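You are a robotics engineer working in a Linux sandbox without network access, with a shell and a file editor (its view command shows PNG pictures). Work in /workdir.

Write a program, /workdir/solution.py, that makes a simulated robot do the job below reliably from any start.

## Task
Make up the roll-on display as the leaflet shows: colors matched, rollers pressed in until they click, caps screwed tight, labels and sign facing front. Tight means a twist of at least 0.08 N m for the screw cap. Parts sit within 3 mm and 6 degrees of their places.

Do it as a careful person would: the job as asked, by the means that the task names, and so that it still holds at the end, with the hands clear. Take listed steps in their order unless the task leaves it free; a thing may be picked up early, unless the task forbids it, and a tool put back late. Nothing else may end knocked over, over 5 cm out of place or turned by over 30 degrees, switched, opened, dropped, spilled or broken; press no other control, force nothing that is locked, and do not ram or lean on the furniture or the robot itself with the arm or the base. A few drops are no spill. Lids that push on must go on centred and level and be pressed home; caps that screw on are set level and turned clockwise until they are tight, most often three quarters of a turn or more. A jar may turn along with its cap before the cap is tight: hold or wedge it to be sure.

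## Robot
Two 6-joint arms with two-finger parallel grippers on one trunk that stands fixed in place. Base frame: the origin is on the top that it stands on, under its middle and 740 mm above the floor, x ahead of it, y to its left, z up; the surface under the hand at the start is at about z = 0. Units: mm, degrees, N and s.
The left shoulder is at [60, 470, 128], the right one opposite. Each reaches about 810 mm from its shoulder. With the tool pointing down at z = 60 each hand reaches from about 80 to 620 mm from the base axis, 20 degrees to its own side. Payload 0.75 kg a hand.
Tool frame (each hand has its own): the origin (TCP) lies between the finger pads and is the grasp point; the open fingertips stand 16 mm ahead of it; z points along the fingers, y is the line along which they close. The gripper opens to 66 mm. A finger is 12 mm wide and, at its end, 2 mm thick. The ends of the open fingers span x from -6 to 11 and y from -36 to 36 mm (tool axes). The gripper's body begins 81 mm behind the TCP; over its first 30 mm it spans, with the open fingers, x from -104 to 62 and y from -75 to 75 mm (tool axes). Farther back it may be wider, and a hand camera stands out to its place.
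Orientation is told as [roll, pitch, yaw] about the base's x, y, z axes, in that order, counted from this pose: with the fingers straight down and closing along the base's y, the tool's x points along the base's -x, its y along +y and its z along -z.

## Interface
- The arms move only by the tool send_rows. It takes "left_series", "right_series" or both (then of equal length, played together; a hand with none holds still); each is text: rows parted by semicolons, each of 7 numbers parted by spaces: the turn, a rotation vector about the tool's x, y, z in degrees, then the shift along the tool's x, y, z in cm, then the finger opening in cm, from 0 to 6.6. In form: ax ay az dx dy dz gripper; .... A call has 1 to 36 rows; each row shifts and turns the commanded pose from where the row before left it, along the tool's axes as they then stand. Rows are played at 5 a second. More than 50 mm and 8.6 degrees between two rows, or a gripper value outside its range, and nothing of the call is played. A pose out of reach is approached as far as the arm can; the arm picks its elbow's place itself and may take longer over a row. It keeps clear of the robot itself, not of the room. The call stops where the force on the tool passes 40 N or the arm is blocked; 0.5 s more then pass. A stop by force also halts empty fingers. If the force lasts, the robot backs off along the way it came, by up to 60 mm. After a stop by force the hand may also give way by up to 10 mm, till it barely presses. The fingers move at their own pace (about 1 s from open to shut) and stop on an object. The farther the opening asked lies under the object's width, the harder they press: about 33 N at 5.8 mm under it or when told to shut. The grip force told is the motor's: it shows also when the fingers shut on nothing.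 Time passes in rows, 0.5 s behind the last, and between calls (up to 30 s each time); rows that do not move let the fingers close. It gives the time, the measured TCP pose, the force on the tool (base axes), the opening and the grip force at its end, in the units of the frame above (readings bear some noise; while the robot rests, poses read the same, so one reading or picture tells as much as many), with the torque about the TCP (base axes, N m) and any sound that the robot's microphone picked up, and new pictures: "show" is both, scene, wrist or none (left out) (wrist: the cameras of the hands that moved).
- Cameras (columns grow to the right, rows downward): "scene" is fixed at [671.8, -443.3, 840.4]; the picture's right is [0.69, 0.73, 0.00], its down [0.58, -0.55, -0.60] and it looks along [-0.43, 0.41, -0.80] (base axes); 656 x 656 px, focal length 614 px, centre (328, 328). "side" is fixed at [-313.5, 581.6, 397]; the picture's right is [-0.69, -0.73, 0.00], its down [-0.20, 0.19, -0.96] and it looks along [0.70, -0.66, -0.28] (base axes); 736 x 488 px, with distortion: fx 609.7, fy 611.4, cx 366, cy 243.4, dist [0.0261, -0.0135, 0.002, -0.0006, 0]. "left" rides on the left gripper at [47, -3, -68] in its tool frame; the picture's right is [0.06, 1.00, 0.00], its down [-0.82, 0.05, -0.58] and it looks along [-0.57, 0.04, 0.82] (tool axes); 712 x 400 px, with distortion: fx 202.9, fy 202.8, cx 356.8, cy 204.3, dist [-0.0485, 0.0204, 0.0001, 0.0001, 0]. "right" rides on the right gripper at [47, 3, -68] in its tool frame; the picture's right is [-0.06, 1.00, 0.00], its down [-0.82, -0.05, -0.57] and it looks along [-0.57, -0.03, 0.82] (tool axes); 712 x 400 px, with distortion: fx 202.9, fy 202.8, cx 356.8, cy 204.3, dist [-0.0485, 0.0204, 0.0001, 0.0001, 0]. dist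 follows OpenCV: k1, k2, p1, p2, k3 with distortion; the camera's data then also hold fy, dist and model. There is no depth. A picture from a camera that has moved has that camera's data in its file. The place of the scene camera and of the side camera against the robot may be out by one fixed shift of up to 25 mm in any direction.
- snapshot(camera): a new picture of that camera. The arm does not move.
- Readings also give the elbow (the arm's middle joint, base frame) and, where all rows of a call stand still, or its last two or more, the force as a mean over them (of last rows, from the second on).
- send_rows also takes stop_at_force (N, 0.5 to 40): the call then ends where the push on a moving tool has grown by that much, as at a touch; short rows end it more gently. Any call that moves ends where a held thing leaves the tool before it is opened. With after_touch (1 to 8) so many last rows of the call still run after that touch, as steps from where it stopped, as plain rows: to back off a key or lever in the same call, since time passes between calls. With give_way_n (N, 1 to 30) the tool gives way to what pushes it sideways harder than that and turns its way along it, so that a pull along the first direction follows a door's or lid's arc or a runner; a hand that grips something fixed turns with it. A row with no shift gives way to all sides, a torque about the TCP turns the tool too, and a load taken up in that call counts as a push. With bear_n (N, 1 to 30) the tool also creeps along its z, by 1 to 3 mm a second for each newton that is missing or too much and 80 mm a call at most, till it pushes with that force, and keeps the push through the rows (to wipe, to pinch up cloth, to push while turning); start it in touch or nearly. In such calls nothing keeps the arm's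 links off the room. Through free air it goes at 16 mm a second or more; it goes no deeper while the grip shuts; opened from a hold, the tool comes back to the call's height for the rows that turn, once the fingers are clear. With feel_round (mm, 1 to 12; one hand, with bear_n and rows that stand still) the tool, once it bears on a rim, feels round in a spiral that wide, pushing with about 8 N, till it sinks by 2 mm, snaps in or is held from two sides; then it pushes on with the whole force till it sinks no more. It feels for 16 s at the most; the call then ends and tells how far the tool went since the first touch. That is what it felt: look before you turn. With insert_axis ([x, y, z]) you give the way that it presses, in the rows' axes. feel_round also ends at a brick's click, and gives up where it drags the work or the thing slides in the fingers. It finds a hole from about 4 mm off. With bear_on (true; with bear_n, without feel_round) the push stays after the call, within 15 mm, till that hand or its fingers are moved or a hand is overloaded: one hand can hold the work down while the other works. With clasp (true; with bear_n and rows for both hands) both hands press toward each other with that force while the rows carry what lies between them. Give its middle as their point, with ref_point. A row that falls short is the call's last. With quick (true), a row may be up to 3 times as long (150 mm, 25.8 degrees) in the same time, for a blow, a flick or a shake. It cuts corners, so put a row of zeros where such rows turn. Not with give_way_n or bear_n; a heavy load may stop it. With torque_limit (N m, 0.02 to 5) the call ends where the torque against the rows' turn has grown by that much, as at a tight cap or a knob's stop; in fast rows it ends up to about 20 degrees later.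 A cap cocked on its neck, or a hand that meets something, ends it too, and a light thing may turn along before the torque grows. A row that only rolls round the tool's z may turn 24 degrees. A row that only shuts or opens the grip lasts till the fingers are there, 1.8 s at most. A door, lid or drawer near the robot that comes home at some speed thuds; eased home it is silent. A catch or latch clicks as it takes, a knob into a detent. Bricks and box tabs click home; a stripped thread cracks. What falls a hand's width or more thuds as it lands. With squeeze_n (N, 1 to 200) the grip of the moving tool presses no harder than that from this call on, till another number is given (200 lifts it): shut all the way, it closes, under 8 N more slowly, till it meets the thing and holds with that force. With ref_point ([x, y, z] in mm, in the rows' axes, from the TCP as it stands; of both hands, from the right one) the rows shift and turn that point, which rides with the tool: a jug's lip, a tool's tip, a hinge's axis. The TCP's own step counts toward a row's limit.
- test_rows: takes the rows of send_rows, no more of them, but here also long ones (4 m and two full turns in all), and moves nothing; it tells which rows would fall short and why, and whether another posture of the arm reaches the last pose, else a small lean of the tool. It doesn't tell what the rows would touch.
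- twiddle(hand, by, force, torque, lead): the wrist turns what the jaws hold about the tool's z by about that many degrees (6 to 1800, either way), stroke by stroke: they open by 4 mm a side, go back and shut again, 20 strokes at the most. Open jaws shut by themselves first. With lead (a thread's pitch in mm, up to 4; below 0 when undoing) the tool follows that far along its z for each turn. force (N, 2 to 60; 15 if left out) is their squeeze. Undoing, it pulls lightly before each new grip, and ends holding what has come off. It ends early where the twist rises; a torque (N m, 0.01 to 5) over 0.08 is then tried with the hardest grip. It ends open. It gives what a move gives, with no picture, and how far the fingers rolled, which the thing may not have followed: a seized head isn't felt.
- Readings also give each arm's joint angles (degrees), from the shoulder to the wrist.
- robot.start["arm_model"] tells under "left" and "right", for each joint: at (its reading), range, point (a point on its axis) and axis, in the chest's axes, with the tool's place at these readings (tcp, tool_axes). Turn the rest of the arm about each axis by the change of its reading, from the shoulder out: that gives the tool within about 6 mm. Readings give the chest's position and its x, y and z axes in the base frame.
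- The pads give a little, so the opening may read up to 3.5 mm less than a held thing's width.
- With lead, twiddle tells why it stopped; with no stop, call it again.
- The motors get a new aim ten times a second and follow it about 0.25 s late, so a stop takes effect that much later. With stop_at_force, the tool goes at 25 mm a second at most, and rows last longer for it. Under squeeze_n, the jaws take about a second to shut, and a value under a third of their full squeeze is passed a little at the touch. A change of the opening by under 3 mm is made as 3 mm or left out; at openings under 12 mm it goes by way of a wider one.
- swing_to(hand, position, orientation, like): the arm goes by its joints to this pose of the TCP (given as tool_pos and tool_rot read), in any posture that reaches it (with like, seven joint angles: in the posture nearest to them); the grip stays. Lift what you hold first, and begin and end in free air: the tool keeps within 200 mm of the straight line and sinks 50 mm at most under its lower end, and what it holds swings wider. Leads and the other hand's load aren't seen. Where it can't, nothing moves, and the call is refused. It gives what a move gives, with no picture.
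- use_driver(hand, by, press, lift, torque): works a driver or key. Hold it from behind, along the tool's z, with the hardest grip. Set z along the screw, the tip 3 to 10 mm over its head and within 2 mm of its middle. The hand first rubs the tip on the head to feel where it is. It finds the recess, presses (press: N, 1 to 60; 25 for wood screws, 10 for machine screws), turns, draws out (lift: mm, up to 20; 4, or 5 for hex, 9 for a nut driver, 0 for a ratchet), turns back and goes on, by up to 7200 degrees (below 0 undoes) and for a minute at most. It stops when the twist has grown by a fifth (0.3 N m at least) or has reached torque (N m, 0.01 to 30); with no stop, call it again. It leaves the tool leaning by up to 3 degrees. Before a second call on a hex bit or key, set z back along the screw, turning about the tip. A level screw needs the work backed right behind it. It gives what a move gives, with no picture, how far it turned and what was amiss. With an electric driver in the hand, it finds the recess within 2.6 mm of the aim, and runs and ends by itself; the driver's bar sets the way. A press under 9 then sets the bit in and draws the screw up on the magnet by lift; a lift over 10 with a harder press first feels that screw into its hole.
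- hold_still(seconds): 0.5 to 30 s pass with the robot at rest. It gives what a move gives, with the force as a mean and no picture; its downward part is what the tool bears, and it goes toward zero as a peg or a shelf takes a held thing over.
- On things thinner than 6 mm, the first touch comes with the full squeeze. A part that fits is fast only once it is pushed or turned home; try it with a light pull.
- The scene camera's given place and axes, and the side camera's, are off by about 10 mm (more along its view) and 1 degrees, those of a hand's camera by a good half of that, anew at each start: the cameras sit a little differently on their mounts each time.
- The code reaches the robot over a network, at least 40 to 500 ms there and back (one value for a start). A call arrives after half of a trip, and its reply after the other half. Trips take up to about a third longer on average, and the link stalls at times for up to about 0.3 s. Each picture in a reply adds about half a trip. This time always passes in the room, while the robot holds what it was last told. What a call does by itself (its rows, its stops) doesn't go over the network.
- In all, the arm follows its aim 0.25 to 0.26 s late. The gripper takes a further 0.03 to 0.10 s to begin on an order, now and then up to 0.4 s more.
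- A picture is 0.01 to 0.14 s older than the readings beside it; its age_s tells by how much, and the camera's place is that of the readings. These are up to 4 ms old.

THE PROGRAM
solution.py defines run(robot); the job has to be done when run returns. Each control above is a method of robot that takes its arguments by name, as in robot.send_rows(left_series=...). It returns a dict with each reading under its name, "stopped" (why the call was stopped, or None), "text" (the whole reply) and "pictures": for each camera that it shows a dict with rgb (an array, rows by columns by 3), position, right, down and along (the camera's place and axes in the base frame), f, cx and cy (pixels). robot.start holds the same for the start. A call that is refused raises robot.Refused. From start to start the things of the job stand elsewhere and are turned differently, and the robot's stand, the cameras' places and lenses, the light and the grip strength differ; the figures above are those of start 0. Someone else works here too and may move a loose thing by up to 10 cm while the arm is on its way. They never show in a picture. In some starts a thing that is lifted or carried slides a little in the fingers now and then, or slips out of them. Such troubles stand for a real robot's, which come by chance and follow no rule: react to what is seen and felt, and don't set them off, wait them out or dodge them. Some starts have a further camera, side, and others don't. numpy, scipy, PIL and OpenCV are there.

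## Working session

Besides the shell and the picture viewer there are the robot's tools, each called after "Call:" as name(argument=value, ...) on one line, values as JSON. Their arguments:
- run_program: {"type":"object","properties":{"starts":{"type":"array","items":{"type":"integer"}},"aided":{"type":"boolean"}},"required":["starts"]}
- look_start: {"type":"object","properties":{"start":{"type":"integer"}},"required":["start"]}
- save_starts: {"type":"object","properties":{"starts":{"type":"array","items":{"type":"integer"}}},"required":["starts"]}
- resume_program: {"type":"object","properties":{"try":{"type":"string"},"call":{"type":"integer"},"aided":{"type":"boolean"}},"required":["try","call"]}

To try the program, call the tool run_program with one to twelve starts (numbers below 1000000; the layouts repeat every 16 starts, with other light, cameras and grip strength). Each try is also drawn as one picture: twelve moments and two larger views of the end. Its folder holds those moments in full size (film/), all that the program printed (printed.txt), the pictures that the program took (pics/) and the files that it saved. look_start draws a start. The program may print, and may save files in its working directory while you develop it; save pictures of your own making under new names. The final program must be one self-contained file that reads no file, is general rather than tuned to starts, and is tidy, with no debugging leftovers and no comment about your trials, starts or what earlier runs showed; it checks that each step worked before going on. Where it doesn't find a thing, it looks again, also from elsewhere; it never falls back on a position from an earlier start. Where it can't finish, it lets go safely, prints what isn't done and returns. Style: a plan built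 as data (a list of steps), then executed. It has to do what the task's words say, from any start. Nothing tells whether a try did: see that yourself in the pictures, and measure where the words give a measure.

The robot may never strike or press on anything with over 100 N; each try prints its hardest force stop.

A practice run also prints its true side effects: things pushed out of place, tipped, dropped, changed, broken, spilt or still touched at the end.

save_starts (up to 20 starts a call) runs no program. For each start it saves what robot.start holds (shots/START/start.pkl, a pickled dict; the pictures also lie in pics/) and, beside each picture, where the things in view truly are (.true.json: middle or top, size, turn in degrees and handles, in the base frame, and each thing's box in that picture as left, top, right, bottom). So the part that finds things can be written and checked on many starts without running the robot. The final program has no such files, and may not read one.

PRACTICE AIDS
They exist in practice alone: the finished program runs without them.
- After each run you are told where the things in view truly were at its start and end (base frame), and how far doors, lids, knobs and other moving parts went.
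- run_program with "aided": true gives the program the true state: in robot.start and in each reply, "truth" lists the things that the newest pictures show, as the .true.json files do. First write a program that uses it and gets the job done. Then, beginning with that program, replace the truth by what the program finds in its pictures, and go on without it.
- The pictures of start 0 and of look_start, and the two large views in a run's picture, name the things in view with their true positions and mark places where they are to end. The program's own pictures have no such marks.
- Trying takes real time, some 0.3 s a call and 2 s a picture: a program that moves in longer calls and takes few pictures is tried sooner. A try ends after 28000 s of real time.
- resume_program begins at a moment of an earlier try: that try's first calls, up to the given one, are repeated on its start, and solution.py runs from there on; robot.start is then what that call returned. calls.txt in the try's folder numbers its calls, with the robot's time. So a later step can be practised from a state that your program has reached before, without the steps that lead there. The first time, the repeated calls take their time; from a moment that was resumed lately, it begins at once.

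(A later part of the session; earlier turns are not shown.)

```bash
cd /workdir && wc -l src/*.py && cat src/70_handling.py
```

```text
   170 src/10_base.py
   335 src/20_view.py
   374 src/30_parts.py
   153 src/35_fixtures.py
   171 src/40_arm.py
   131 src/50_room.py
   384 src/60_scene.py
   601 src/70_handling.py
   391 src/80_job.py
  2710 total


# ---------------------------------------------------------------------------- grasps and transfers

SPINS = spin(Z, np.arange(24) * 15 * DEG)
PADS = shift(PAD_X, 0, FINGERTIP - 6)
HOVER, NUDGE = 42.0, 24.0


class Grips:
    """The ways to hold a part: tool poses in its frame, with tilts, widths and costs.

    A place gives the pads' contact (x, z) on the part, its depth behind the fingertips, a cost and
    the tilts. Where a length is given, the part may also be pinched by its ends.
    """

    def __init__(self, width, places, spins=range(24), length=None):
        rows = [(shift(x, 0, z) @ tool_pose((0, 0, 0), 0, tilt * DEG) @ shift(-PAD_X, 0, depth - FINGERTIP),
                 tilt, depth, width, cost) for x, z, depth, cost, tilts in places for tilt in tilts]
        rows += [(shift(z=length / 2) @ spin(X, side * np.pi / 2) @ pose(FINGERS_DOWN)
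                  @ shift(-PAD_X, 0, 6 - FINGERTIP), 90, 6, length, 4) for side in (1, -1) if length]
        self.poses, self.tilts, self.depths, self.widths, self.costs = map(np.array, zip(*rows))
        self.spins, self.openings = np.isin(np.arange(24), spins), self.widths + np.where(self.depths < 3, 4, 6.5)


COARSE, FINE = (-105, -90, -75, *range(0, 121, 15)), range(-110, 121, 10)
GRIPS = {'bottle': Grips(30, [(0, 38, 7, 0, COARSE), (0, 51, 6, .8, COARSE)], (0, 6, 12, 18)),
         'plug': Grips(17.5, [(0, 17, 6.5, 0, FINE), (0, 17, 4, 1.5, FINE)]
                       + [(x, 19.5, 2.2, 7, (-10, 0, 10)) for x in (0, -3, 3)], length=27),
         'cap': Grips(27, [(0, 22, 9, 0, FINE), (0, 22, 5, 1.5, FINE),
                           (0, 12, 7, 3, (-150, -135, 135, 150))], length=34),
         'sign': Grips(6, [(-37, 122, 6, 0, range(-10, 61, 10))], (6, 18))}


class Leg:
    """One carry: the arm, the grip's number and pose in the part's frame, and the part's two poses."""

    def __init__(self, cost, arm, number, grip, source, target):
        self.cost, self.arm, self.number, self.grip = cost, arm, number, grip
        self.source, self.target = source, target


class Handling(Workplace):
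    """Examines, picks up, carries and sets down any part."""

    def hold_costs(self, arm, part, T, things, hover=HOVER):
        """Cost of holding a part at a pose, for each grip and spin; infinite where it can't be done."""
        grips = GRIPS[part.kind]
        tools = T @ SPINS @ grips.poses[:, None]
        costs = np.full(tools.shape[:2], np.inf)
        for opening in set(grips.openings):
            good = (grips.spins & (grips.openings == opening)[:, None] & (tools[..., 2, 2] < .2)
                    & (np.abs(tools[..., 2, 1]) < .3))
            q = arm.ik(tools[good])
            q = np.stack([q] + [arm.ik(shift(z=h) @ tools[good], q) for h in (hover / 3, hover)], 1)
            good[good] = reached = ~np.isnan(q).any((1, 2))
            q, own = q[reached], tools[good]
            gaps = arm_clearance(arm, q, opening, things[1:]).min(1)
            above_table = clearance(carried(own, hand_balls(opening)), things[:1])
            failed = np.reshape(part.failed_at, (-1, 1, 4, 4))
            alike = (own[:, :3, :3] * failed[..., :3, :3]).sum((2, 3)) > 2.85
            given_up = is_lying(T) & ((alike & (norm(own[:, :3, 3] - failed[..., :3, 3]) < 10)).sum(0) > 2)
            too_near = (gaps < (.8 if opening > grips.widths.min() + 5 else -.6)) | (above_table < 0)
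            costs[good] = (posture_cost(q).max(1) + 2 * np.abs(q[:, 0] - q[:, 2]).max(1) ** 2
                           + 3 * np.abs(own[:, 2, 1]) + .8 * angle_between(own[:, :3, 2], -Z) ** 2
                           + np.where(too_near | given_up, np.inf, 3 * alike.sum(0) + 6 / (np.maximum(gaps, 0) + 1))
                           + np.maximum(25 - base_gap(arm, own), 0) ** 2 / 80)
        return costs

    @staticmethod
    def best_leg(arm, part, source, source_costs, target, target_costs):
        """The cheapest grip for both ends; a round part may be spun on the way."""
        grips = GRIPS[part.kind]
        if not grips.spins.all():
            total = source_costs + target_costs + grips.costs[:, None]
            g, s = np.unravel_index(total.argmin(), total.shape)
            return Leg(total[g, s], arm, g, SPINS[s] @ grips.poses[g], source, target)
        total = source_costs.min(1) + target_costs.min(1) + grips.costs
        g = total.argmin()
        return Leg(total[g], arm, g, grips.poses[g],
                   source @ SPINS[source_costs[g].argmin()], target @ SPINS[target_costs[g].argmin()])

    def free_spots(self, part, things):
        """Free places on the table, those in easy reach of both arms first."""
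        spots = level_grid(np.arange(100, 420, 20.0), np.arange(-400, 401, 20.0), 0).reshape(-1, 3)
        room = clearance(np.c_[spots + Z * 12, np.zeros(len(spots))][:, None], things[1:])
        costs = (40 / np.maximum(room, 1) + np.abs(spots[:, 1]) / 90 + 150 / spots[:, 0]
                 + norm(spots - part.middle) / 600)
        off_row, chosen = (np.abs(apply(inv(self.rack), spots)[:, :2]) > (100, 250)).any(1), []
        for k in np.argsort(costs):
            if room[k] > 32 and off_row[k] and all(norm(spots[k] - other) > 45 for other in chosen):
                chosen.append(spots[k])
        return chosen

    def lift_for(self, part, T):
        """How high a part must rise to come clear of what it stands in."""
        return HOVER + 16 * (self.ground(T[:3, 3]) == POCKET_FLOOR and T[2, 3] < RACK_TOP)

    def can_carry(self, part, leg, things):
        ends = [leg.arm.ik(shift(z=self.lift_for(part, T)) @ T @ leg.grip) for T in (leg.source, leg.target)]
        with contextlib.suppress(NoWay):
            return not np.isnan(ends).any() and self.carrying_route(
                leg.arm, *ends, part, inv(leg.grip), GRIPS[part.kind].widths[leg.number], things, False)

    def plan_transfer(self, part, goal, liking=0.0, away_from=None, without=()):
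        """The first leg of the best way to the goal, and whether it is the only one.

        liking holds an extra cost at the goal for each grip. Without a goal, any free spot will do
        that isn't near the place to keep away from.
        """
        things = self.obstacles(without=[part, *without])
        first = {arm: self.hold_costs(arm, part, part.pose, things, self.lift_for(part, part.pose))
                 for arm in self.arms}
        if not any(np.isfinite(costs).any() for costs in first.values()):
            raise NoWay(f'no grip on the {part.name} was found')
        best, direct = (np.inf, None), False
        if goal is not None:
            last = {arm: self.hold_costs(arm, part, goal, things, self.lift_for(part, goal))
                    + np.reshape(liking, (-1, 1)) for arm in self.arms}
            trial = {arm: costs.copy() for arm, costs in last.items()}
            for _ in range(8):
                leg = min((self.best_leg(arm, part, part.pose, first[arm], goal, trial[arm]) for arm in self.arms),
                          key=lambda leg: leg.cost)
                if np.isfinite(leg.cost) and self.can_carry(part, leg, things):
                    best, direct = (leg.cost, leg), True
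                    break
                trial[leg.arm][leg.number] = np.inf
        ways = {'bottle': [(h, way) for h in range(0, 360, 30) for way in {False, is_lying(part.pose)}],
                'sign': []}.get(part.kind, [(0, False)] + [(h, True) for h in range(0, 360, 30)])
        spots = [spot for spot in self.free_spots(part, things) if away_from is None or norm(spot - away_from) > 150]
        for count, spot in enumerate(spots[:14]):
            if best[0] < 6 + .7 * count + .15 * count ** 2:
                break
            for heading, lying in ways:
                rest = resting(part.kind, *spot[:2], heading * DEG, lying)
                there = {arm: self.hold_costs(arm, part, rest, things) for arm in self.arms}
                leg = min((self.best_leg(arm, part, part.pose, first[arm], rest, there[arm]) for arm in self.arms),
                          key=lambda leg: leg.cost)
                onward = 0 if goal is None else min(
                    self.best_leg(arm, part, rest, there[arm], goal, last[arm]).cost for arm in self.arms)
                cost = 3 + leg.cost + onward + {'cap': (0, 1), 'bottle': (0, 12), 'plug': (3, 0)}[part.kind][int(lying)]
                if cost < best[0] and self.can_carry(part, leg, things):
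                    best, direct = (cost, leg), False
        if not np.isfinite(best[0]):
            raise NoWay(f'no way to carry the {part.name} was found')
        leg = best[1]
        note('plan', part.name, leg.arm.name, 'direct' if direct else 'relay', round(best[0], 2), 'grip', leg.number, 'tilts', [round(np.degrees(np.arctan2(-(T @ leg.grip)[2, 0], -(T @ leg.grip)[2, 2]))) for T in (leg.source, leg.target)], leg.target[:3, 3]) #D
        return leg, direct

    # ------------------------------------------------------------------------ examining

    def search_near(self, views, part):
        """The best score and pose of a part near its known place, in close views."""
        def allowed(place):
            return norm((place - part.middle)[:2]) < 40 and self.may_lie(part, place)

        kind, color = part.kind, part.color
        found = self.search_seat(views, part) + search_part(views, kind, color, self.ground, allowed, True)
        T = fit_part(views, kind, color, part.pose, CLOSE_UP)[0]
        found.append((agreement(views, kind, color, T), T))
        note('locate', part.name, len(views), [(round(s, 2), middle_of(part.kind, T).round(1), is_lying(T)) for s, T in sorted(found, key=lambda f: -f[0])[:2]]) #D
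        return max(found, key=lambda option: option[0])

    def look_round(self, part, wish, views):
        """A picture of a part from a direction other than those of some views."""
        return self.look_at(part.middle, lambda d: wish(d) + sum(
            4 * (angle_between(d, view.eye - part.middle) < 25 * DEG) for view in views), [part])

    def locate(self, part):
        """Find a part's exact pose in a close picture, or in two where one leaves doubt."""
        for _ in range(4):
            part.missed |= part.pose is None
            self.find_missed()
            if part.pose is None:
                raise Trouble(f'the {part.name} is not to be found')
            slant, views = (0 if is_lying(part.pose) else 20 if part.kind == 'cap' else 42) * DEG, []
            for _ in range(2):
                views.append(self.look_round(part, lambda d: 3.5 * np.abs(angle_between(d, Z) - slant), views))
                score, T = self.search_near([clearer(view, part.kind, part.color, part.pose) for view in views], part)
                if score > (.74 if part.kind == 'bottle' else .8) and is_lying(T) == is_lying(part.pose):
                    break
            part.missed = score < .5
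            if not part.missed:
                same = norm(middle_of(part.kind, T) - part.middle) < 10
                part.pose, part.views = T, views + part.views[:6] * int(same)
                return
        raise Trouble(f'the {part.name} is not where it seemed to be')

    def locate_sign(self):
        """Find the sign's exact pose, in its holder or in the rack, from two sides of its front."""
        sign = self.sign
        for attempt in range(3):
            if attempt or self.holder is None:
                self.find_sign([view for arm in self.arms
                                for view in self.survey(arm, SURVEY + SECOND_SURVEY, self.look)])
            rests = [self.holder @ shift(z=SIGN_FOOT) @ way for way in SPINS[::12]] if self.holder is not None else []
            last = self.slot if sign.pose is None else sign.pose
            for sign.pose in sorted(rests + [self.slot], key=lambda T: round(norm(T[:2, 3] - last[:2, 3]))):
                with contextlib.suppress(NoWay):
                    views = [self.look_at(apply(sign.pose, Z * 85), lambda d: 8 * angle_between(d, way),
                                          [sign], distances=(170, 210))
                             for way in np.array([(-1, .6, .7), (-1, -.3, .7)]) @ sign.pose[:3, :3].T]
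                    seen = search_sign(views, sign.pose)
                    note('sign', None if seen is None else log6(inv(sign.pose) @ seen) / ([DEG] * 3 + [1] * 3)) #D
                    if seen is not None:
                        sign.pose, sign.missed = seen, False
                        return True
            sign.pose = last
        raise Trouble('the sign is not to be found')

    def weigh_ends(self, part, aligned):
        """The evidence of the views that have a free sight of the part's nearer end."""
        things, ends = self.obstacles(without=[part]), apply(part.pose, [0 * Z, SHAPES[part.kind].height * Z])
        if part.kind == 'cap':
            aligned = [(view, T) for view, T in aligned if all(
                self.in_sight(view.eye, ends[norm(ends - view.eye).argmin()] + 7 * way, things)
                for way in (X, -X, Y, -Y))]
        return end_evidence(aligned, part.kind, part.color)

    def examine(self, part):
        """Locate a part and look round it till its top is known; tells whether its front is known too."""
        if part.kind == 'sign':
            return self.locate_sign()
        self.locate(part)
        kind, color, views = part.kind, part.color, []
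        for doubt in (.9, .9, .9, .9, .5, .2, .2):
            aligned = [(view, fit_part([view], kind, color, part.pose, CLOSE_UP)[0]) for view in part.views]
            evidence = np.inf
            if is_lying(part.pose) or kind == 'cap':
                evidence = self.weigh_ends(part, aligned)
                note('end', round(evidence, 2)) #D
            if evidence < -doubt:
                part.pose = fit_part(part.views[:1], kind, color, turned_round(kind, part.pose), CLOSE_UP)[0]
                if kind == 'bottle':
                    continue
            if abs(evidence) <= doubt:
                wanted = np.array([Z, Z] if kind == 'bottle' else [part.pose[:3, 2], -part.pose[:3, 2]])
            elif kind != 'bottle':
                return True
            else:
                shares = logo_shares(aligned, color)
                note('logo', shares) #D
                unseen = np.isnan(shares)
                if np.nan_to_num(shares).max() > .35 or unseen.sum() == 1:
                    part.pose = part.pose @ Bottle.sides[np.where(unseen, .35, shares).argmax()]
                    return True
                if is_lying(part.pose):
                    return False
                wanted = -(part.pose @ Bottle.sides)[unseen | ~unseen.any(), :3, 0]
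            views.append(self.look_round(part, lambda d: -5 * np.clip(d @ wanted.T, 0, .65).sum(1), views))
< truncated lines 262-335 >
... source = self.close_in(arm, part, leg.source, leg.grip, width)
        arm.fingers(0)
        note('  shut', arm.opening, arm.reply[arm.name + '_finger_force']) #D
        off = log6(inv(arm.tool @ PADS) @ source @ leg.grip @ PADS) * [0, 1, 0, 1, 0, 1]
        arm.held, arm.source, arm.width = part, source, width
        arm.grasp = PADS @ exp6(off) @ inv(PADS) @ inv(leg.grip)
        part.seated, part.views = False, []
        if abs(arm.opening - width + 1) > 3.5:
            self.let_go(arm, source)
            raise Trouble(f'the grip on the {part.name} is not right')
        part.failed_at.pop()
        arm.move(arm.leaned(shift(z=self.lift_for(part, source)) @ source @ leg.grip, 12), 12)
        self.check_grasp(arm, self.look(arm))

    def check_grasp(self, arm, view):
        """Measure how the part lies in the fingers now; it may have slid or turned."""
        part, T, pads = arm.held, arm.tool @ arm.grasp, arm.tool @ PADS
        if arm.opening < arm.width / 3:
            raise Trouble(f'the {part.name} slipped out of the fingers')
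        if part.kind == 'bottle' and arm.opening < 2 * NECK.radius + 3:
            arm.grasp = arm.grasp @ shift(z=apply(inv(T), pads[:3, 3])[2] - NECK.height)
            raise Trouble(f'the {part.name} has slid down and hangs by its neck')
        if part is self.sign:
            seen = fit_pose([view], measure_sign, T, pads, SIGN_IN_HAND, (3, 2, 1.2))[0]
        else:
            seen = self.fit_in_hand(view, part, T, pads)
            aside = apply(inv(pads), apply(seen, np.clip(apply(inv(seen), pads[:3, 3]), 0, None) * Z))[1]
            seen = pads @ shift(y=np.clip(aside, -.6, .6) - aside) @ inv(pads) @ seen
        change = log6(inv(pads) @ seen @ inv(T) @ pads) #D
        note('  in hand', change[:3] / DEG, change[3:], arm.opening) #D
        arm.grasp = inv(arm.tool) @ seen
        if abs(arm.opening - arm.width + 1) > 4:
            raise Trouble(f'the {part.name} slid in the fingers')

    @staticmethod
    def fit_in_hand(view, part, T, pads):
        """A held part's pose: near T, or wherever it has slid or turned to between the pads."""
        def measure(view, now, reach):
            return joined(measure_outline(view, kind, color, now, reach),
                          *[measure_silhouette(view, SHAPES[kind], now, min(reach, 3))] * (kind in SEATS))

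        def score(now):
            return max(overlap(shown, kind, color, now)[0] for shown in views)

        kind, color, half = part.kind, part.color, SHAPES[part.kind].height / 2
        view = clearer(view, kind, color, T)
        views = [view, view.shaded(pads[:3, 3], color)] if kind in SEATS else [view]
        eye = apply(inv(pads), view.eye)
        seen, close = (fit_pose([view], measure, T, pads @ spin(Y, np.arctan(eye[0] / eye[2])), IN_HAND, reaches)[0]
                       for reaches in ((5, 2.5, 1.2, 1), (1, 1, 1)))
        if score(close) > score(seen) + .015:  # the wider search may have taken a mirrored color for the part's
            seen = close
        note('  held', [round(overlap(shown, kind, color, seen)[0], 2) for shown in views], len(measure(view, seen, 1)[0])) #D
        if score(seen) > .72 and norm(seen[:3, 3] - T[:3, 3]) < 2.5:
            return seen
        options = [(score(seen) + .02, seen)]
        for turn in np.arange(-60, 61, 15) * DEG:
            moves = [pads @ exp6(np.array([0, turn, 0, x * half, 0, z * half])) @ inv(pads) @ T
                     for x in np.linspace(-.8, .8, 9) for z in np.linspace(-.4, 1.1, 11)]
            seen, count = fit_pose([view], measure, max(moves, key=score), pads, SLIPPED, (8, 4, 2, 1, 1))
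            if count >= 12 and clearance(np.r_[pads[:3, 3], 0][None], part.blocks(seen)) < 3:
                options.append((score(seen) - .25 * angle_between(seen[:3, 2], T[:3, 2]), seen))
        best, seen = max(options, key=lambda option: option[0])
        note('  SLID', round(best, 2)) #D
        if best < .45:
            raise Trouble(f'the {part.name} is not seen in the fingers')
        return seen

    # ------------------------------------------------------------------------ placing

    @staticmethod
    def reach(arm, T, near=None):
        q = arm.ik(T, None if near is None or np.isnan(near).any() else near)
        if np.isnan(q).any():
            raise NoWay(f'the {arm.name} arm cannot reach the place')
        return q

    def carry(self, arm, target, height):
        """Bring the held part over its target, and look how it lies in the fingers."""
        tool = target @ inv(arm.grasp)
        self.travel(arm, self.reach(arm, arm.leaned(shift(z=height) @ tool, 12), arm.ik(tool)))
        view = self.look(arm)
        self.check_grasp(arm, view)
        return view

    @staticmethod
    def steer(arm, target, across=.7, along=1.5):
        """Bring the held part to a pose, minding its foot under the pads."""
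        foot = apply(inv(arm.grasp), PADS[:3, 3]) * [1, 1, 0]
        arm.settle(target @ inv(arm.grasp), across, along, apply(arm.grasp, foot))

    def withdraw(self, arm, part, width):
        """Open the fingers a little and lift the hand off."""
        tool = arm.tool
        arm.fingers(max(self.widest_opening(arm, part, tool, width), arm.opening + 6))
        arm.move(arm.leaned(shift(z=20) @ tool, 12), 8)
        arm.move(arm.leaned(shift(z=HOVER) @ tool, 12), 12)

    def let_go(self, arm, T):
        part, arm.held = arm.held, None
        part.pose = T
        self.withdraw(arm, part, arm.width)

    @staticmethod
    def touch_down(arm, target, above, below):
        """Lower the held part in small steps till it rests on something; gives its height over the target."""
        start = arm.force[2]
        for height in np.arange(above, -below - .1, -2.5):
            arm.move(shift(z=height) @ target @ inv(arm.grasp), 6)
            reached = (arm.tool @ arm.grasp)[2, 3] - target[2, 3]
            note('  touch', height, (arm.tool @ arm.grasp)[:3, 3] - target[:3, 3], arm.force) #D
            if reached - height > 3 or arm.force[2] - start > 9:
                arm.follow([arm.q])
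                break
        return reached

    def set_down(self, arm, target, above=3):
        """Lower the held part on to a level place, from some height on gently, and let go."""
        self.steer(arm, shift(z=above + 6) @ target, 2.5, 2.5)
        self.touch_down(arm, target, above, 7)
        self.let_go(arm, target)

    def relay(self, part, leg):
        """Move a part to a free spot."""
        self.pick(part, leg)
        self.carry(leg.arm, leg.target, HOVER)
        self.set_down(leg.arm, leg.target)

    def nudge(self, part):
        """Roll or slide a lying part away from what it lies against, with the closed fingertips."""
        shape, things, options = SHAPES[part.kind], self.obstacles(without=[part]), []
        bite, lift, tilt, roll, flip = (grid.ravel() for grid in np.meshgrid(
            (-2, 1.5, 5), (0, shape.radius / 2), np.arange(-60, 61, 15) * DEG, np.arange(0, 31, 10) * DEG, (1, -1)))
        for heading in np.arange(24) * 15 * DEG:
            way = rot(Z * heading) @ X
            along_way = pose(place=np.outer((0, NUDGE / 2, NUDGE), way)) @ part.pose
            room = clearance(carried(along_way, part.balls()), things[1:])
            if min(room[1:]) < room[0] - .5:
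                continue
            along = np.clip(abs(way @ part.pose[:3, 2]), .01, .99)
            back = min(shape.radius / np.sqrt(1 - along ** 2), shape.height / 2 / along)
            tools = (pose(place=part.middle - np.outer(back + 2.3 - bite, way) + np.outer(lift, Z))
                     @ spin(np.cross(Z, way), roll) @ spin(Z, heading + flip * np.pi / 2) @ spin(-Y, tilt)
                     @ pose(FINGERS_DOWN) @ shift(-PAD_X, 0, -FINGERTIP))
            for arm in self.arms:
                q = arm.ik(tools)
                q = np.stack([q] + [arm.ik(pose(place=step) @ tools, q)
                                    for step in (Z * 14, Z * HOVER, way * NUDGE)], 1)
                good = np.flatnonzero(~np.isnan(q).any((1, 2)))
                gaps = arm_clearance(arm, q[good], 0, things).min(1)
                costs = (posture_cost(q[good]).max(1) + (bite / 3 + lift / 3 + 3 * roll + tilt ** 2)[good] + 3 * along
                         + np.where(gaps < .3, np.inf, 6 / (np.maximum(gaps, 0) + 1)) - min(room[2], 30) / 5
                         + (room[2] < room[0] + 8) * (12 - 5 * way @ unit(arm.handy - part.middle)))
                options += [(cost, arm, T, way) for cost, T in zip(costs, tools[good]) if np.isfinite(cost)]
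        if not options or not is_lying(part.pose):
            raise NoWay(f'the {part.name} cannot be taken where it lies')
        cost, arm, T, way = min(options, key=lambda option: option[0])
        note('nudge', part.name, arm.name, round(cost, 1), way, T[:3, 2], T[:3, 3]) #D
        grip = inv(part.pose) @ T
        moved = pose(place=way * NUDGE) @ self.close_in(arm, part, part.pose, grip, 0)
        arm.move(arm.leaned(moved @ grip, 6), 4)
        arm.move(arm.leaned(shift(z=HOVER) @ moved @ grip, 12), 12)
        part.pose, part.views = moved, []

    def unblock(self, part, goal):
        """Make room to take a part: move a loose neighbor away, or else nudge the part itself."""
        near = sorted((other for other in self.lying_about() if other is not part and other.kind in SHAPES
                       and not other.seated and not self.on_bottle(other) and norm(other.middle - part.middle) < 170),
                      key=lambda other: norm(other.middle - part.middle))
        for other, gone in [(other, [other]) for other in near] + [(other, near) for other in near]:
            with contextlib.suppress(NoWay):
                self.plan_transfer(part, goal, without=gone)
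                self.examine(other)
                return self.relay(other, self.plan_transfer(other, None, away_from=part.middle)[0])
        if part.kind == 'sign':
            raise NoWay('the sign cannot be taken where it stands')
        self.nudge(part)

    def move_aside(self, part):
        for _ in range(4):
            self.examine(part)
            try:
                leg = self.plan_transfer(part, None)[0]
            except NoWay:
                self.unblock(part, None)
                continue
            return self.relay(part, leg)
        raise Trouble(f'the {part.name} could not be moved aside')

    def fetch(self, part, goal, liking=0.0):
        """Take a part so that it can be set at the goal, by way of a free spot if need be."""
        for _ in range(6):
            wanted = goal if self.examine(part) else None
            try:
                leg, direct = self.plan_transfer(part, wanted, liking)
            except NoWay:
                self.unblock(part, wanted)
                continue
            if direct:
                self.pick(part, leg)
                return leg
            self.relay(part, leg)
        raise Trouble(f'the {part.name} could not be brought near its place')

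    # ------------------------------------------------------------------------ after a trouble

    def places_for(self, arm):
        """Where the held part can be set down in the grip as it is, the best places first."""
        part, things, options = arm.held, self.obstacles(arm), []
        spots = self.free_spots(part, things) if part.kind in SHAPES else []
        for rest in [arm.source] + [resting(part.kind, *spot[:2], heading * DEG, lying)
                                    for spot in spots for heading in range(0, 360, 30) for lying in (False, True)]:
            targets = rest @ SPINS[::{'bottle': 6, 'sign': 24}.get(part.kind, 1)]
            tools = targets @ inv(arm.grasp)
            q = np.stack([arm.ik(shift(z=height) @ tools) for height in (1.5, HOVER)], 1)
            good = ~np.isnan(q).any((1, 2)) & (tools[:, 2, 2] < .2) & (np.abs(tools[:, 2, 1]) < .3)
            cost = norm(rest[:3, 3] - part.middle) / 100 + 6 * (is_lying(rest) != (part.kind == 'plug'))
            options += [(cost + posture_cost(q[k, 0]), targets[k]) for k in np.flatnonzero(good)
                        if arm_clearance(arm, q[k], arm.opening + 7, things).min() > 0]
        balls = carried(part.pose, part.balls())
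        for spot in spots:  # failing those, as it hangs in the fingers
            target = pose(place=spot - part.middle * [1, 1, 0] - Z * (balls[:, 2] - balls[:, 3]).min()) @ part.pose
            q = arm.ik(target @ inv(arm.grasp))
            if not np.isnan(q).any() and arm_clearance(arm, q, arm.opening + 7, things) > 0:
                options.append((20 + norm(spot - part.middle) / 100, target))
        return [target for _, target in sorted(options, key=lambda option: option[0])]

    def put_aside(self, arm):
        """Set down whatever an arm holds on a free spot."""
        part = arm.held
        try:
            self.check_grasp(arm, self.look(arm))
        except Trouble:
            self.note_losses()
        if not arm.held:
            return
        part.pose = arm.tool @ arm.grasp
        for target in self.places_for(arm)[:6]:
            try:
                above = shift(z=self.lift_for(part, target)) @ target @ inv(arm.grasp)
                self.travel(arm, self.reach(arm, arm.leaned(above, 12)))
            except NoWay:
                continue
            return self.set_down(arm, target, 20)
        raise Trouble(f'there is no place to put the {part.name} down')

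    def note_losses(self):
        """Count a part as lost where the fingers that held it have shut."""
        for arm in self.arms:
            part = arm.held
            if part and arm.opening < arm.width / 3:
                part.pose, part.missed, arm.held = arm.tool @ arm.grasp, True, None

    def free_hand(self, arm):
        """Raise a hand well above the table, and set down what it holds."""
        if not arm.held and arm.opening > 3 and arm.grip < arm.opening - 1:
            arm.fingers(min(arm.opening + 8, OPEN))
        low = (arm.tool @ arm.grasp if arm.held else arm.tool)[2, 3]
        wanted = 45 + (self.ground(arm.tool[:3, 3]) if arm.held else 60)
        if self.calibrated and (np.abs(apply(inv(self.rack), arm.tool[:3, 3])[:2]) < (30, 190)).all():
            wanted = max(wanted, 115 if arm.held else 140)
        if low < wanted:
            arm.move(arm.leaned(shift(z=wanted - low) @ arm.tool, 12), 10)
        if arm.held:
            self.put_aside(arm)

    def recover(self):
        """After a trouble: both hands empty and well above the table."""
        for arm in self.arms:
            for _ in range(3):
                try:
                    arm.call('hold_still', seconds=.5)
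                    self.note_losses()
                    self.free_hand(arm)
                    break
                except Trouble as trouble:
                    print(f'Could not free the {arm.name} hand at this try: {trouble}')
                    note('TROUBLE in recovery', trouble) #D
```

```bash
cd /workdir && cat src/80_job.py
```

```text
# ---------------------------------------------------------------------------- the job

ROUND_SEARCH = 1.9 * np.array([(0, 0), (1, 0), (-1, 0), (0, 1), (0, -1), (2, 0), (-2, 0)])
SLOT_SEARCH = 1.2 * np.array([(0, k) for k in (0, 1, -1, 2, -2, 0, 3, -3)])
SIGN_TILT, SIGN_INSET = 8 * DEG, 6.0  # with which the sign's first corner goes into a slot
PRESS_FORCES = (24, 30)
TWIST_SQUEEZE, TIGHT = 24, .2  # N, and the N m to which a cap is twisted
TWIST_GRIP = tool_pose((0, 0, SHAPES['cap'].height + FINGERTIP - 17))


class Job(Handling):
    """The steps of the job. Each one checks its result, and may be tried again after a Trouble."""

    def pocket(self, color, rack=None):
        return (self.rack if rack is None else rack) @ shift(0, POCKET_Y[color], POCKET_FLOOR)

    @staticmethod
    def hide_load(view, arm):
        """Count what lies behind the held part as unseen."""
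        for box in arm.held.blocks(arm.tool @ arm.grasp):
            view.hide(corners([box], .5))

    def rack_in(self, view, point):
        """The rack's pose as a view shows it near a point."""
        seen, count = fit_pose([view], lambda view, T, reach: measure_rack(view, inv(T) @ view.camera, reach + 1),
                               self.rack, pose(place=point), IN_RACK * [1, 1, .6, .8, .8, .7], (4, 2, 1))
        note('  rack', count, apply(seen @ inv(self.rack), point) - point) #D
        return seen if count > 18 and norm(apply(seen @ inv(self.rack), point) - point) < 3.2 else self.rack

    def neck_offset(self, views, color):
        """How far off its known place some views show the neck of a bottle."""
        def measure(view, T, reach):
            points, *pixels = measure_outline(view, 'head', color, T @ shift(z=SEATS['plug']), reach)
            return joined(measure_outline(view, 'bottle', color, T, reach),
                          measure_silhouette(view, PLUGGED_NECK if plugged else NECK, T, reach),
                          *[(points + Z * SEATS['plug'], *pixels)] * plugged)

        T, plugged = self.parts['bottle', color].pose, self.parts['plug', color].seated
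        seen, count = fit_pose(views, measure, T, T @ shift(z=76), IN_RACK * [1, 1, 1, .4, .4, .7], (4, 2, 1.2, 1))
        note('  neck', count, apply(seen, Z * 76) - apply(T, Z * 76)) #D
        return (apply(seen, Z * 76) - apply(T, Z * 76)) * (count > 15)

    def sink(self, arm, target, rim, inside, search=ROUND_SEARCH):
        """Lower the held part past a rim till it is inside (heights over the target); gives its aim.

        Where it rests on the rim, it is lifted and tried a little along or across the line of sight.
        """
        ahead = unit((target[:3, 3] - (target @ inv(arm.grasp) @ arm.mount)[:3, 3]) * [1, 1, 0])
        top, slack = rim, 0
        for along, across in search:
            aim = pose(place=along * ahead + across * np.cross(Z, ahead)) @ target
            self.steer(arm, shift(z=rim + 4) @ aim)
            for height in np.linspace(rim, inside - 3.5, int((rim - inside) / 4) + 3):
                arm.move(shift(z=height) @ aim @ inv(arm.grasp), 6)
                reached = (arm.tool @ arm.grasp)[2, 3] - target[2, 3]
                note('  sink', round(height, 1), (arm.tool @ arm.grasp)[:3, 3] - target[:3, 3], arm.force) #D
                if reached - height > 5:
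                    break
            if reached < inside + slack:
                return aim
            note('  MISSED the hole', arm.held.name) #D
            slack = reached - top if 0 < reached - top < 3.5 else slack
            rim = min(rim, max(reached + 2, 9))
            arm.move(shift(z=max(rim, reached) + 7) @ aim @ inv(arm.grasp), 6)
            self.check_grasp(arm, self.look(arm))
        raise Trouble(f'the {arm.held.name} does not go into its place')

    def clear_away(self, kind, color):
        """Move a part to a free spot if it lies on the rack, or would be hard to take beside the full rack."""
        part = self.parts[kind, color]
        if part.pose is None:
            self.locate(part)
        things = self.fixtures() + [block(self.pocket(other), (-15, -15, 0), (15, 15, 94), 3) for other in range(6)]
        cost = np.min([self.hold_costs(arm, part, part.pose, things).min(1) + GRIPS[kind].costs for arm in self.arms])
        note('clear?', part.name, round(cost, 1)) if cost > 5 else 0 #D
        if self.ground(part.middle) in (POCKET_FLOOR, RACK_TOP) or cost > 7:
            self.move_aside(part)

    # ------------------------------------------------------------------------ bottles

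    def stand_bottle(self, color):
        """Stand a bottle in the pocket of its color, its logo to the front."""
        bottle, rim = self.parts['bottle', color], RACK_TOP - POCKET_FLOOR
        for other in self.lying_about():
            if other is not bottle and not other.seated and norm((other.middle - self.pocket(color)[:3, 3])[:2]) < 36:
                self.move_aside(other)
        arm = self.fetch(bottle, self.pocket(color)).arm
        self.carry(arm, self.pocket(color), rim + 32)
        self.steer(arm, shift(z=rim + 14) @ self.pocket(color), 3, 4)
        view = self.look(arm)
        self.check_grasp(arm, view)
        self.hide_load(view, arm)
        target = self.pocket(color, self.rack_in(view, self.pocket(color)[:3, 3] + Z * rim))
        self.sink(arm, target, rim, rim - 4)
        arm.move(shift(z=5) @ target @ inv(arm.grasp), 8)
        if self.touch_down(arm, target, 0, 7) > 7:
            raise Trouble(f'the {bottle.name} does not go down into its pocket')
        self.let_go(arm, self.pocket(color))
        self.check_bottle(color)

    def check_bottle(self, color):
        """See from the front that a bottle stands in its pocket and shows its logo."""
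        bottle, front = self.parts['bottle', color], self.rack[:3, :3] @ unit(np.array([-1, 0, .9]))
        view = self.look_at(bottle.middle + Z * 10, lambda d: 6 * angle_between(d, front), [bottle])
        seen = self.refit(view, bottle, bottle.pose, IN_RACK * [2, 2, 6, 1, 1, 2], bottle.pose)
        off = None if seen is None else log6(inv(self.pocket(color, self.rack_in(view, bottle.middle))) @ seen)
        note('check bottle', None if off is None else (off[:3] / DEG, off[3:], logo_shares([(view, seen)], color))) #D
        if off is None or norm(off[3:]) > 6 or norm(off[:3]) > 6 * DEG:
            bottle.missed = True
            raise Trouble(f'the {bottle.name} does not stand in its pocket')
        if not logo_shares([(view, seen)], color)[0] > .3:
            bottle.views = [view]
            raise Trouble(f'the {bottle.name} does not face front')
        bottle.seated = True

    # ------------------------------------------------------------------------ plugs and caps

    def put_on(self, part, liking, rim, inside):
        """Set a plug or a cap loosely on its bottle, whose neck is seen from two places on the way."""
        def first_clear(places):
            for place in places:
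                q = arm.ik(pose(place=place) @ tool, arm.ik(tool))
                if not np.isnan(q).any() and arm_clearance(arm, q, arm.opening, self.obstacles(arm)) > 6:
                    break
            return pose(place=place) @ target

        leg = self.fetch(part, self.seat(part), liking)
        arm, target, tool = leg.arm, leg.target, leg.target @ leg.grip
        eye = ((tool @ arm.mount)[:3, 3] - target[:3, 3]) * [1, 1, 0]
        aside = max(62 - norm(eye), 0)
        side = np.cross(Z, unit(eye)) * 45 * (norm(eye) > 75)
        views = [self.carry(arm, first_clear([side + Z * HOVER, Z * HOVER - side, Z * HOVER]), 0)]
        self.hide_load(views[0], arm)
        self.steer(arm, shift(z=HOVER) @ target, 6, 6)
        self.steer(arm, first_clear([unit(eye) * aside + Z * (rim + 7 + aside / 2), Z * (rim + 7)]), 2.5, 2.5)
        views.append(self.look(arm))
        self.check_grasp(arm, views[1])
        self.hide_load(views[1], arm)
        target = pose(place=self.neck_offset(views, part.color)) @ target
        aim = self.sink(arm, target, rim, inside)
        height = self.touch_down(arm, aim, inside - 4, 3)
        note('put on', part.name, round(height, 1)) #D
        self.let_go(arm, self.seat(part) @ shift(z=4 if part.kind == 'cap' else 2))

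    def seat_gap(self, part):
        """How far above its seat a plug or a cap is seen from the front; NaN if it isn't seen there."""
        stack = [self.parts[kind, part.color] for kind in SHAPES]
        bottle, front = stack[0], self.rack[:3, :3] @ np.array([-1, 0, .5])
        view = self.look_at(apply(bottle.pose, Z * 65), lambda d: 6 * angle_between(d, front), stack)
        base = self.refit(view, bottle, bottle.pose, IN_RACK * [5, 5, 6, 1, 1, 2])
        if base is not None:
            seat = base @ shift(z=SEATS[part.kind])
            seen = self.refit(view, part, seat @ shift(z=1.5), np.array([DEG, DEG, .1 * DEG, .2, .2, 3]), seat)
            note('gap', part.name, None if seen is None else log6(inv(seat) @ seen) / ([DEG] * 3 + [1] * 3), 'bottle', log6(inv(self.pocket(part.color)) @ base) / ([DEG] * 3 + [1] * 3), 'elev', round(90 - angle_between(view.eye - seat[:3, 3], Z) / DEG)) #D
            if seen is not None:
                return apply(inv(seat), seen[:3, 3])[2]
        part.missed = True
        return np.nan

    def fit_plug(self, color):
        """Set a roller plug in its bottle's neck, take it again from above, and press till it clicks."""
        plug, grips = self.parts['plug', color], GRIPS['plug']
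        if plug.missed or not self.on_bottle(plug):
            self.put_on(plug, np.where(grips.tilts < 0, 1.5, 0), 9, 4.4)
        things, steep = self.obstacles(without=[plug]), np.where(grips.depths == 4, np.abs(grips.tilts), 90)[:, None]
        costs = [self.hold_costs(arm, plug, plug.pose, things) + np.where(steep > 30, np.inf, steep / 5)
                 for arm in self.arms]
        leg = min((self.best_leg(arm, plug, plug.pose, cost, plug.pose, cost) for arm, cost in zip(self.arms, costs)),
                  key=lambda leg: leg.cost)
        if not np.isfinite(leg.cost):
            raise Trouble(f'the {plug.name} cannot be pressed from above')
        arm, width = leg.arm, grips.widths[leg.number]
        plug.failed_at.append(leg.source @ leg.grip)
        self.close_in(arm, plug, leg.source, leg.grip, width)
        arm.fingers(0)
        top, clicked = arm.tool[2, 3], False
        for force in PRESS_FORCES * int(abs(arm.opening - width + 1) < 3.5):
            arm.send(np.zeros((14, 6)), bear_n=force, insert_axis=(-arm.tool[2, :3]).tolist())
            note('press', grips.tilts[leg.number], force, round(arm.tool[2, 3] - top, 1), arm.force, arm.heard) #D
            arm.aim, clicked = None, 'snap' in arm.heard or 'click' in arm.heard
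            if clicked:
                break
        arm.follow([arm.q])
        self.withdraw(arm, plug, width)
        gap = self.seat_gap(plug)
        if not gap < (2.5 if clicked else .7):
            raise Trouble(f'the {plug.name} did not click home')
        plug.pose, plug.seated = self.seat(plug), True

    def twisting_arm(self, cap):
        """The arm that can roll its hand right round a cap with the least lean."""
        def cost(arm):
            T = arm.leaned(cap.pose @ TWIST_GRIP, 6)
            q = joint_angles(arm.shoulder, T) - arm.offsets + np.outer(np.arange(24) * 15 * DEG, np.arange(6) == 5)
            if np.isnan(q).any() or arm_clearance(arm, q, 38, self.obstacles(without=[cap])).min() < 0:
                return np.inf
            return angle_between(T[:3, 2], -Z) + norm(cap.middle - arm.shoulder) / 1e5

        arm = min(self.arms, key=cost)
        if not np.isfinite(cost(arm)):
            raise Trouble(f'the {cap.name} cannot be turned from above')
        return arm

    def twist(self, arm):
        """Turn what the fingers hold clockwise as far as the wrist goes; tells if it came tight."""
        def roll(degrees, count, **options):
            arm.send(np.tile(np.r_[0, 0, degrees * DEG, 0, 0, 0], (count, 1)), **options)
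            arm.aim = None
            return arm.torque @ -arm.tool[:3, 2]

        while arm.q[5] < 135 * DEG:
            torque = roll(8, min(int((150 - arm.q[5] / DEG) / 8), 36), bear_n=4, torque_limit=.15)
            note('twist', round(arm.q[5] / DEG), round(torque, 2), round(arm.tool[2, 3], 1), arm.opening, arm.force) #D
            if abs(arm.opening - 26) > 3.5:
                raise Trouble('the cap is not between the fingers')
            if arm.reply['stopped']:
                torques = [0.0]
                while len(torques) < 9 and max(torques) < TIGHT:
                    torques.append(roll(2.2, 1))
                note('  tighten', np.round(np.array(torques) * 100)) #D
                if max(torques) >= TIGHT or sorted(torques)[-3] > .7 * TIGHT:
                    return True
        return False

    def screw_cap(self, color):
        """Set a cap on its bottle, take it again from above, and screw it tight."""
        cap = self.parts['cap', color]
        if cap.missed or not self.on_bottle(cap):
            self.put_on(cap, np.abs(GRIPS['cap'].tilts) / 60, 30, 8)
        arm, tight = self.twisting_arm(cap), False
        q = joint_angles(arm.shoulder, arm.leaned(cap.pose @ TWIST_GRIP, 6)) - arm.offsets
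        grip = TWIST_GRIP @ spin(Z, -155 * DEG - q[5])
        start = arm.leaned(self.close_in(arm, cap, cap.pose, grip, 27, 32) @ grip, 6)
        for _ in range(4):
            arm.fingers(0, TWIST_SQUEEZE)
            tight = self.twist(arm)
            if tight:
                break
            arm.fingers(39)
            arm.follow([np.r_[arm.q[:5], -155 * DEG]])
            arm.settle(start, 1.2, 2.5, PADS[:3, 3], 3)
        self.withdraw(arm, cap, 27)
        gap = self.seat_gap(cap)
        if not (tight and gap < 3):
            raise Trouble(f'the {cap.name} did not come tight')
        cap.pose, cap.seated = self.seat(cap), True

    # ------------------------------------------------------------------------ the sign

    def watch_sign(self, observer, guesses):
        """The sign's pose in its own plane, as an arm sees it from the front near some guesses; else None."""
        front = guesses[0][:3, :3] @ [-1, .15 * observer.side, .75]
        for _ in range(3):
            view = self.look_at(apply(guesses[0], Z * 60), lambda d: 16 * angle_between(d, front),
                                [self.sign], [observer], (170, 200, 240))
            view.camera = self.rack @ inv(self.rack_in(view, self.slot[:3, 3])) @ view.camera
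            view.eye = view.camera[:3, 3]
            fits = [fit_pose([view], measure_sign, T, T @ shift(z=100), SIGN_FACE_ON, (8, 4, 2, 1.2)) for T in guesses]
            seen, count = max(fits, key=lambda fit: fit[1] * (1 + .05 * (fit is fits[0])))
            note('watch sign', count, log6(inv(guesses[0]) @ seen) / ([DEG] * 3 + [1] * 3), round(logo_contrast([view], seen), 2)); tr(self, 'sign', seen) #D
            if count > 35 and logo_contrast([view], seen) > .5:
                return seen
        return None

    def watch_held_sign(self, arm):
        """Measure with the other hand's camera, if that can see it, how the sign hangs in the fingers."""
        T = arm.tool @ arm.grasp
        pads = pose(T[:3, :3], (arm.tool @ PADS)[:3, 3])
        guesses = [pads @ spin(X, turn * DEG) @ shift(z=-slide) @ inv(pads) @ T
                   for slide in (0, 7, 14) for turn in (0, -5, 5, -10, 10, -16, 16)]
        with contextlib.suppress(NoWay):
            seen = self.watch_sign(self.arms[arm is self.arms[0]], guesses)
            arm.grasp = arm.grasp if seen is None else inv(arm.tool) @ seen

    def slot_sign(self, arm, goal):
        """Set the held sign in a slot: one corner first, then up against the slot's end, upright and down."""
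        def tilted(inset, height, tilt):
            return goal @ corner @ shift(0, -end * inset, height) @ spin(X, -end * tilt) @ inv(corner)

        end = np.sign(inv(arm.grasp)[1, 3])
        corner, rim = shift(y=end * SIGN_BOX[1, 1]), max(self.ground(goal[:3, 3]), HOLDER_BOX[1, 2]) - goal[2, 3]
        self.carry(arm, tilted(SIGN_INSET, 0, SIGN_TILT), HOVER + 6)
        self.steer(arm, tilted(SIGN_INSET, rim + 20, SIGN_TILT), 1.5, 2)
        self.watch_held_sign(arm)
        self.steer(arm, tilted(SIGN_INSET, rim + 8, SIGN_TILT), 1.5, 2)
        view = self.look(arm)
        self.check_grasp(arm, view)
        self.hide_load(view, arm)
        if self.ground(goal[:3, 3]):
            goal = self.rack_in(view, apply(goal @ corner, Z * rim)) @ inv(self.rack) @ goal
        tr(self, 'sign', arm.tool @ arm.grasp) #D
        target = tilted(SIGN_INSET, 0, SIGN_TILT)
        goal = self.sink(arm, target, rim, rim - 6, SLOT_SEARCH) @ inv(target) @ goal
        for inset, depth, tilt in ((-4, 9, SIGN_TILT), (-4, 9, 0), (-2, 14, 0)):
            arm.move(tilted(inset, rim - depth, tilt) @ inv(arm.grasp), 4)
            note('  slot', log6(inv(goal) @ arm.tool @ arm.grasp) / ([DEG] * 3 + [1] * 3), arm.force) #D
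        if self.touch_down(arm, goal, rim - 16, 3) > 5:
            raise Trouble('the sign does not go down into the slot')
        arm.fingers(12)
        arm.settle(goal @ inv(arm.grasp), 1, 3, PADS[:3, 3], 3)
        self.let_go(arm, goal)

    def set_down(self, arm, target, above=3):
        if arm.held is self.sign:
            self.slot_sign(arm, target)
        else:
            super().set_down(arm, target, above)

    def stand_sign(self):
        """Stand the sign in the rack's slot, and see that it is down, upright and facing front."""
        arm = self.fetch(self.sign, self.slot).arm
        self.slot_sign(arm, self.slot)
        view = self.look_at(apply(self.slot, Z * SIGN_BOX[1, 2]),
                            lambda d: 12 * np.abs(d @ self.slot[:3, 0]) + 3 * angle_between(d, Z),
                            [self.sign], distances=(125, 165))
        lean = sign_lean(view, self.slot)
        self.park(arm)
        seen = self.watch_sign(self.arms[arm is self.arms[0]], [self.slot])
        if seen is None:
            raise Trouble('the front of the sign is not seen at the slot')
        off = log6(inv(self.slot) @ seen)
        note('sign off', lean / DEG, off / ([DEG] * 3 + [1] * 3)) #D
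        if abs(lean) > 1.6 * DEG or abs(off[0]) > 2 * DEG or norm(off[3:]) > 5:
            raise Trouble('the sign does not stand upright in its slot')
        self.sign.seated = True

    def finish(self):
        """Leave both hands empty, open and clear of the display."""
        self.recover()
        for arm in self.arms:
            with contextlib.suppress(Trouble):
                if arm.held:
                    below = pose(place=-Z * (arm.tool @ arm.grasp)[2, 3]) @ arm.tool @ arm.grasp
                    self.touch_down(arm, below, (arm.tool @ arm.grasp)[2, 3], 10)
                    self.let_go(arm, arm.tool @ arm.grasp)
                self.park(arm)
                arm.fingers(OPEN)


# ---------------------------------------------------------------------------- the plan

Step = collections.namedtuple('Step', 'stage text action arguments needs')
TRIES = 10


def make_plan():
    """The leaflet's steps in their order; each names the steps that it builds on."""
    survey = Step('survey', 'find the rack and the parts', Job.set_up, (), ())
    clearing = [Step('clearing', f'move the {name} {kind} out of the way', Job.clear_away, (kind, color), (survey,))
                for kind in SHAPES for color, name in enumerate(COLORS)]
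    bottles = [Step('bottles', f'stand the {name} bottle in its pocket', Job.stand_bottle, (color,), (survey,))
               for color, name in enumerate(COLORS)]
    plugs = [Step('plugs', f'press in the {name} roller', Job.fit_plug, (color,), (bottles[color],))
             for color, name in enumerate(COLORS)]
    caps = [Step('caps', f'screw on the {name} cap', Job.screw_cap, (color,), (plugs[color],))
            for color, name in enumerate(COLORS)]
    sign = Step('sign', 'stand the sign in its slot', Job.stand_sign, (), (survey,))
    return [survey, *clearing, *bottles, *plugs, *caps, sign]


def attempt(job, step):
    """Carry out a step; whatever goes wrong, the hands are freed again. Tells whether it worked."""
    try:
        if any(arm.held for arm in job.arms):
            raise Trouble('a hand is not free')
        if job.calibrated:
            job.find_missed()
        step.action(job, *step.arguments)
        save_state(job, step.text) if step.stage != 'clearing' else 0 #D
        return True
    except Exception as trouble:
        print(f'Could not {step.text} at this try: {trouble}')
        note('TROUBLE', step.text, '|', trouble if isinstance(trouble, Trouble) else traceback.format_exc()) #D
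        job.recover()
        return False


def run(robot):
    """Work through the plan stage by stage; a step that failed is tried again after the others of its stage."""
    job, plan, done = Job(robot), make_plan(), set()
    job = Job(Count(robot)) #D
    for _, steps in itertools.groupby(plan, key=lambda step: step.stage):
        for step in list(steps) * TRIES:
            if step not in done and done.issuperset(step.needs) and attempt(job, step):
                done.add(step)
    job.finish()
    undone = [step.text for step in plan if step not in done and step.stage != 'clearing']
    print('Not done: ' + '; '.join(undone) if undone else 'The display is made up.')
    note('END', undone); dump(job) #D
```

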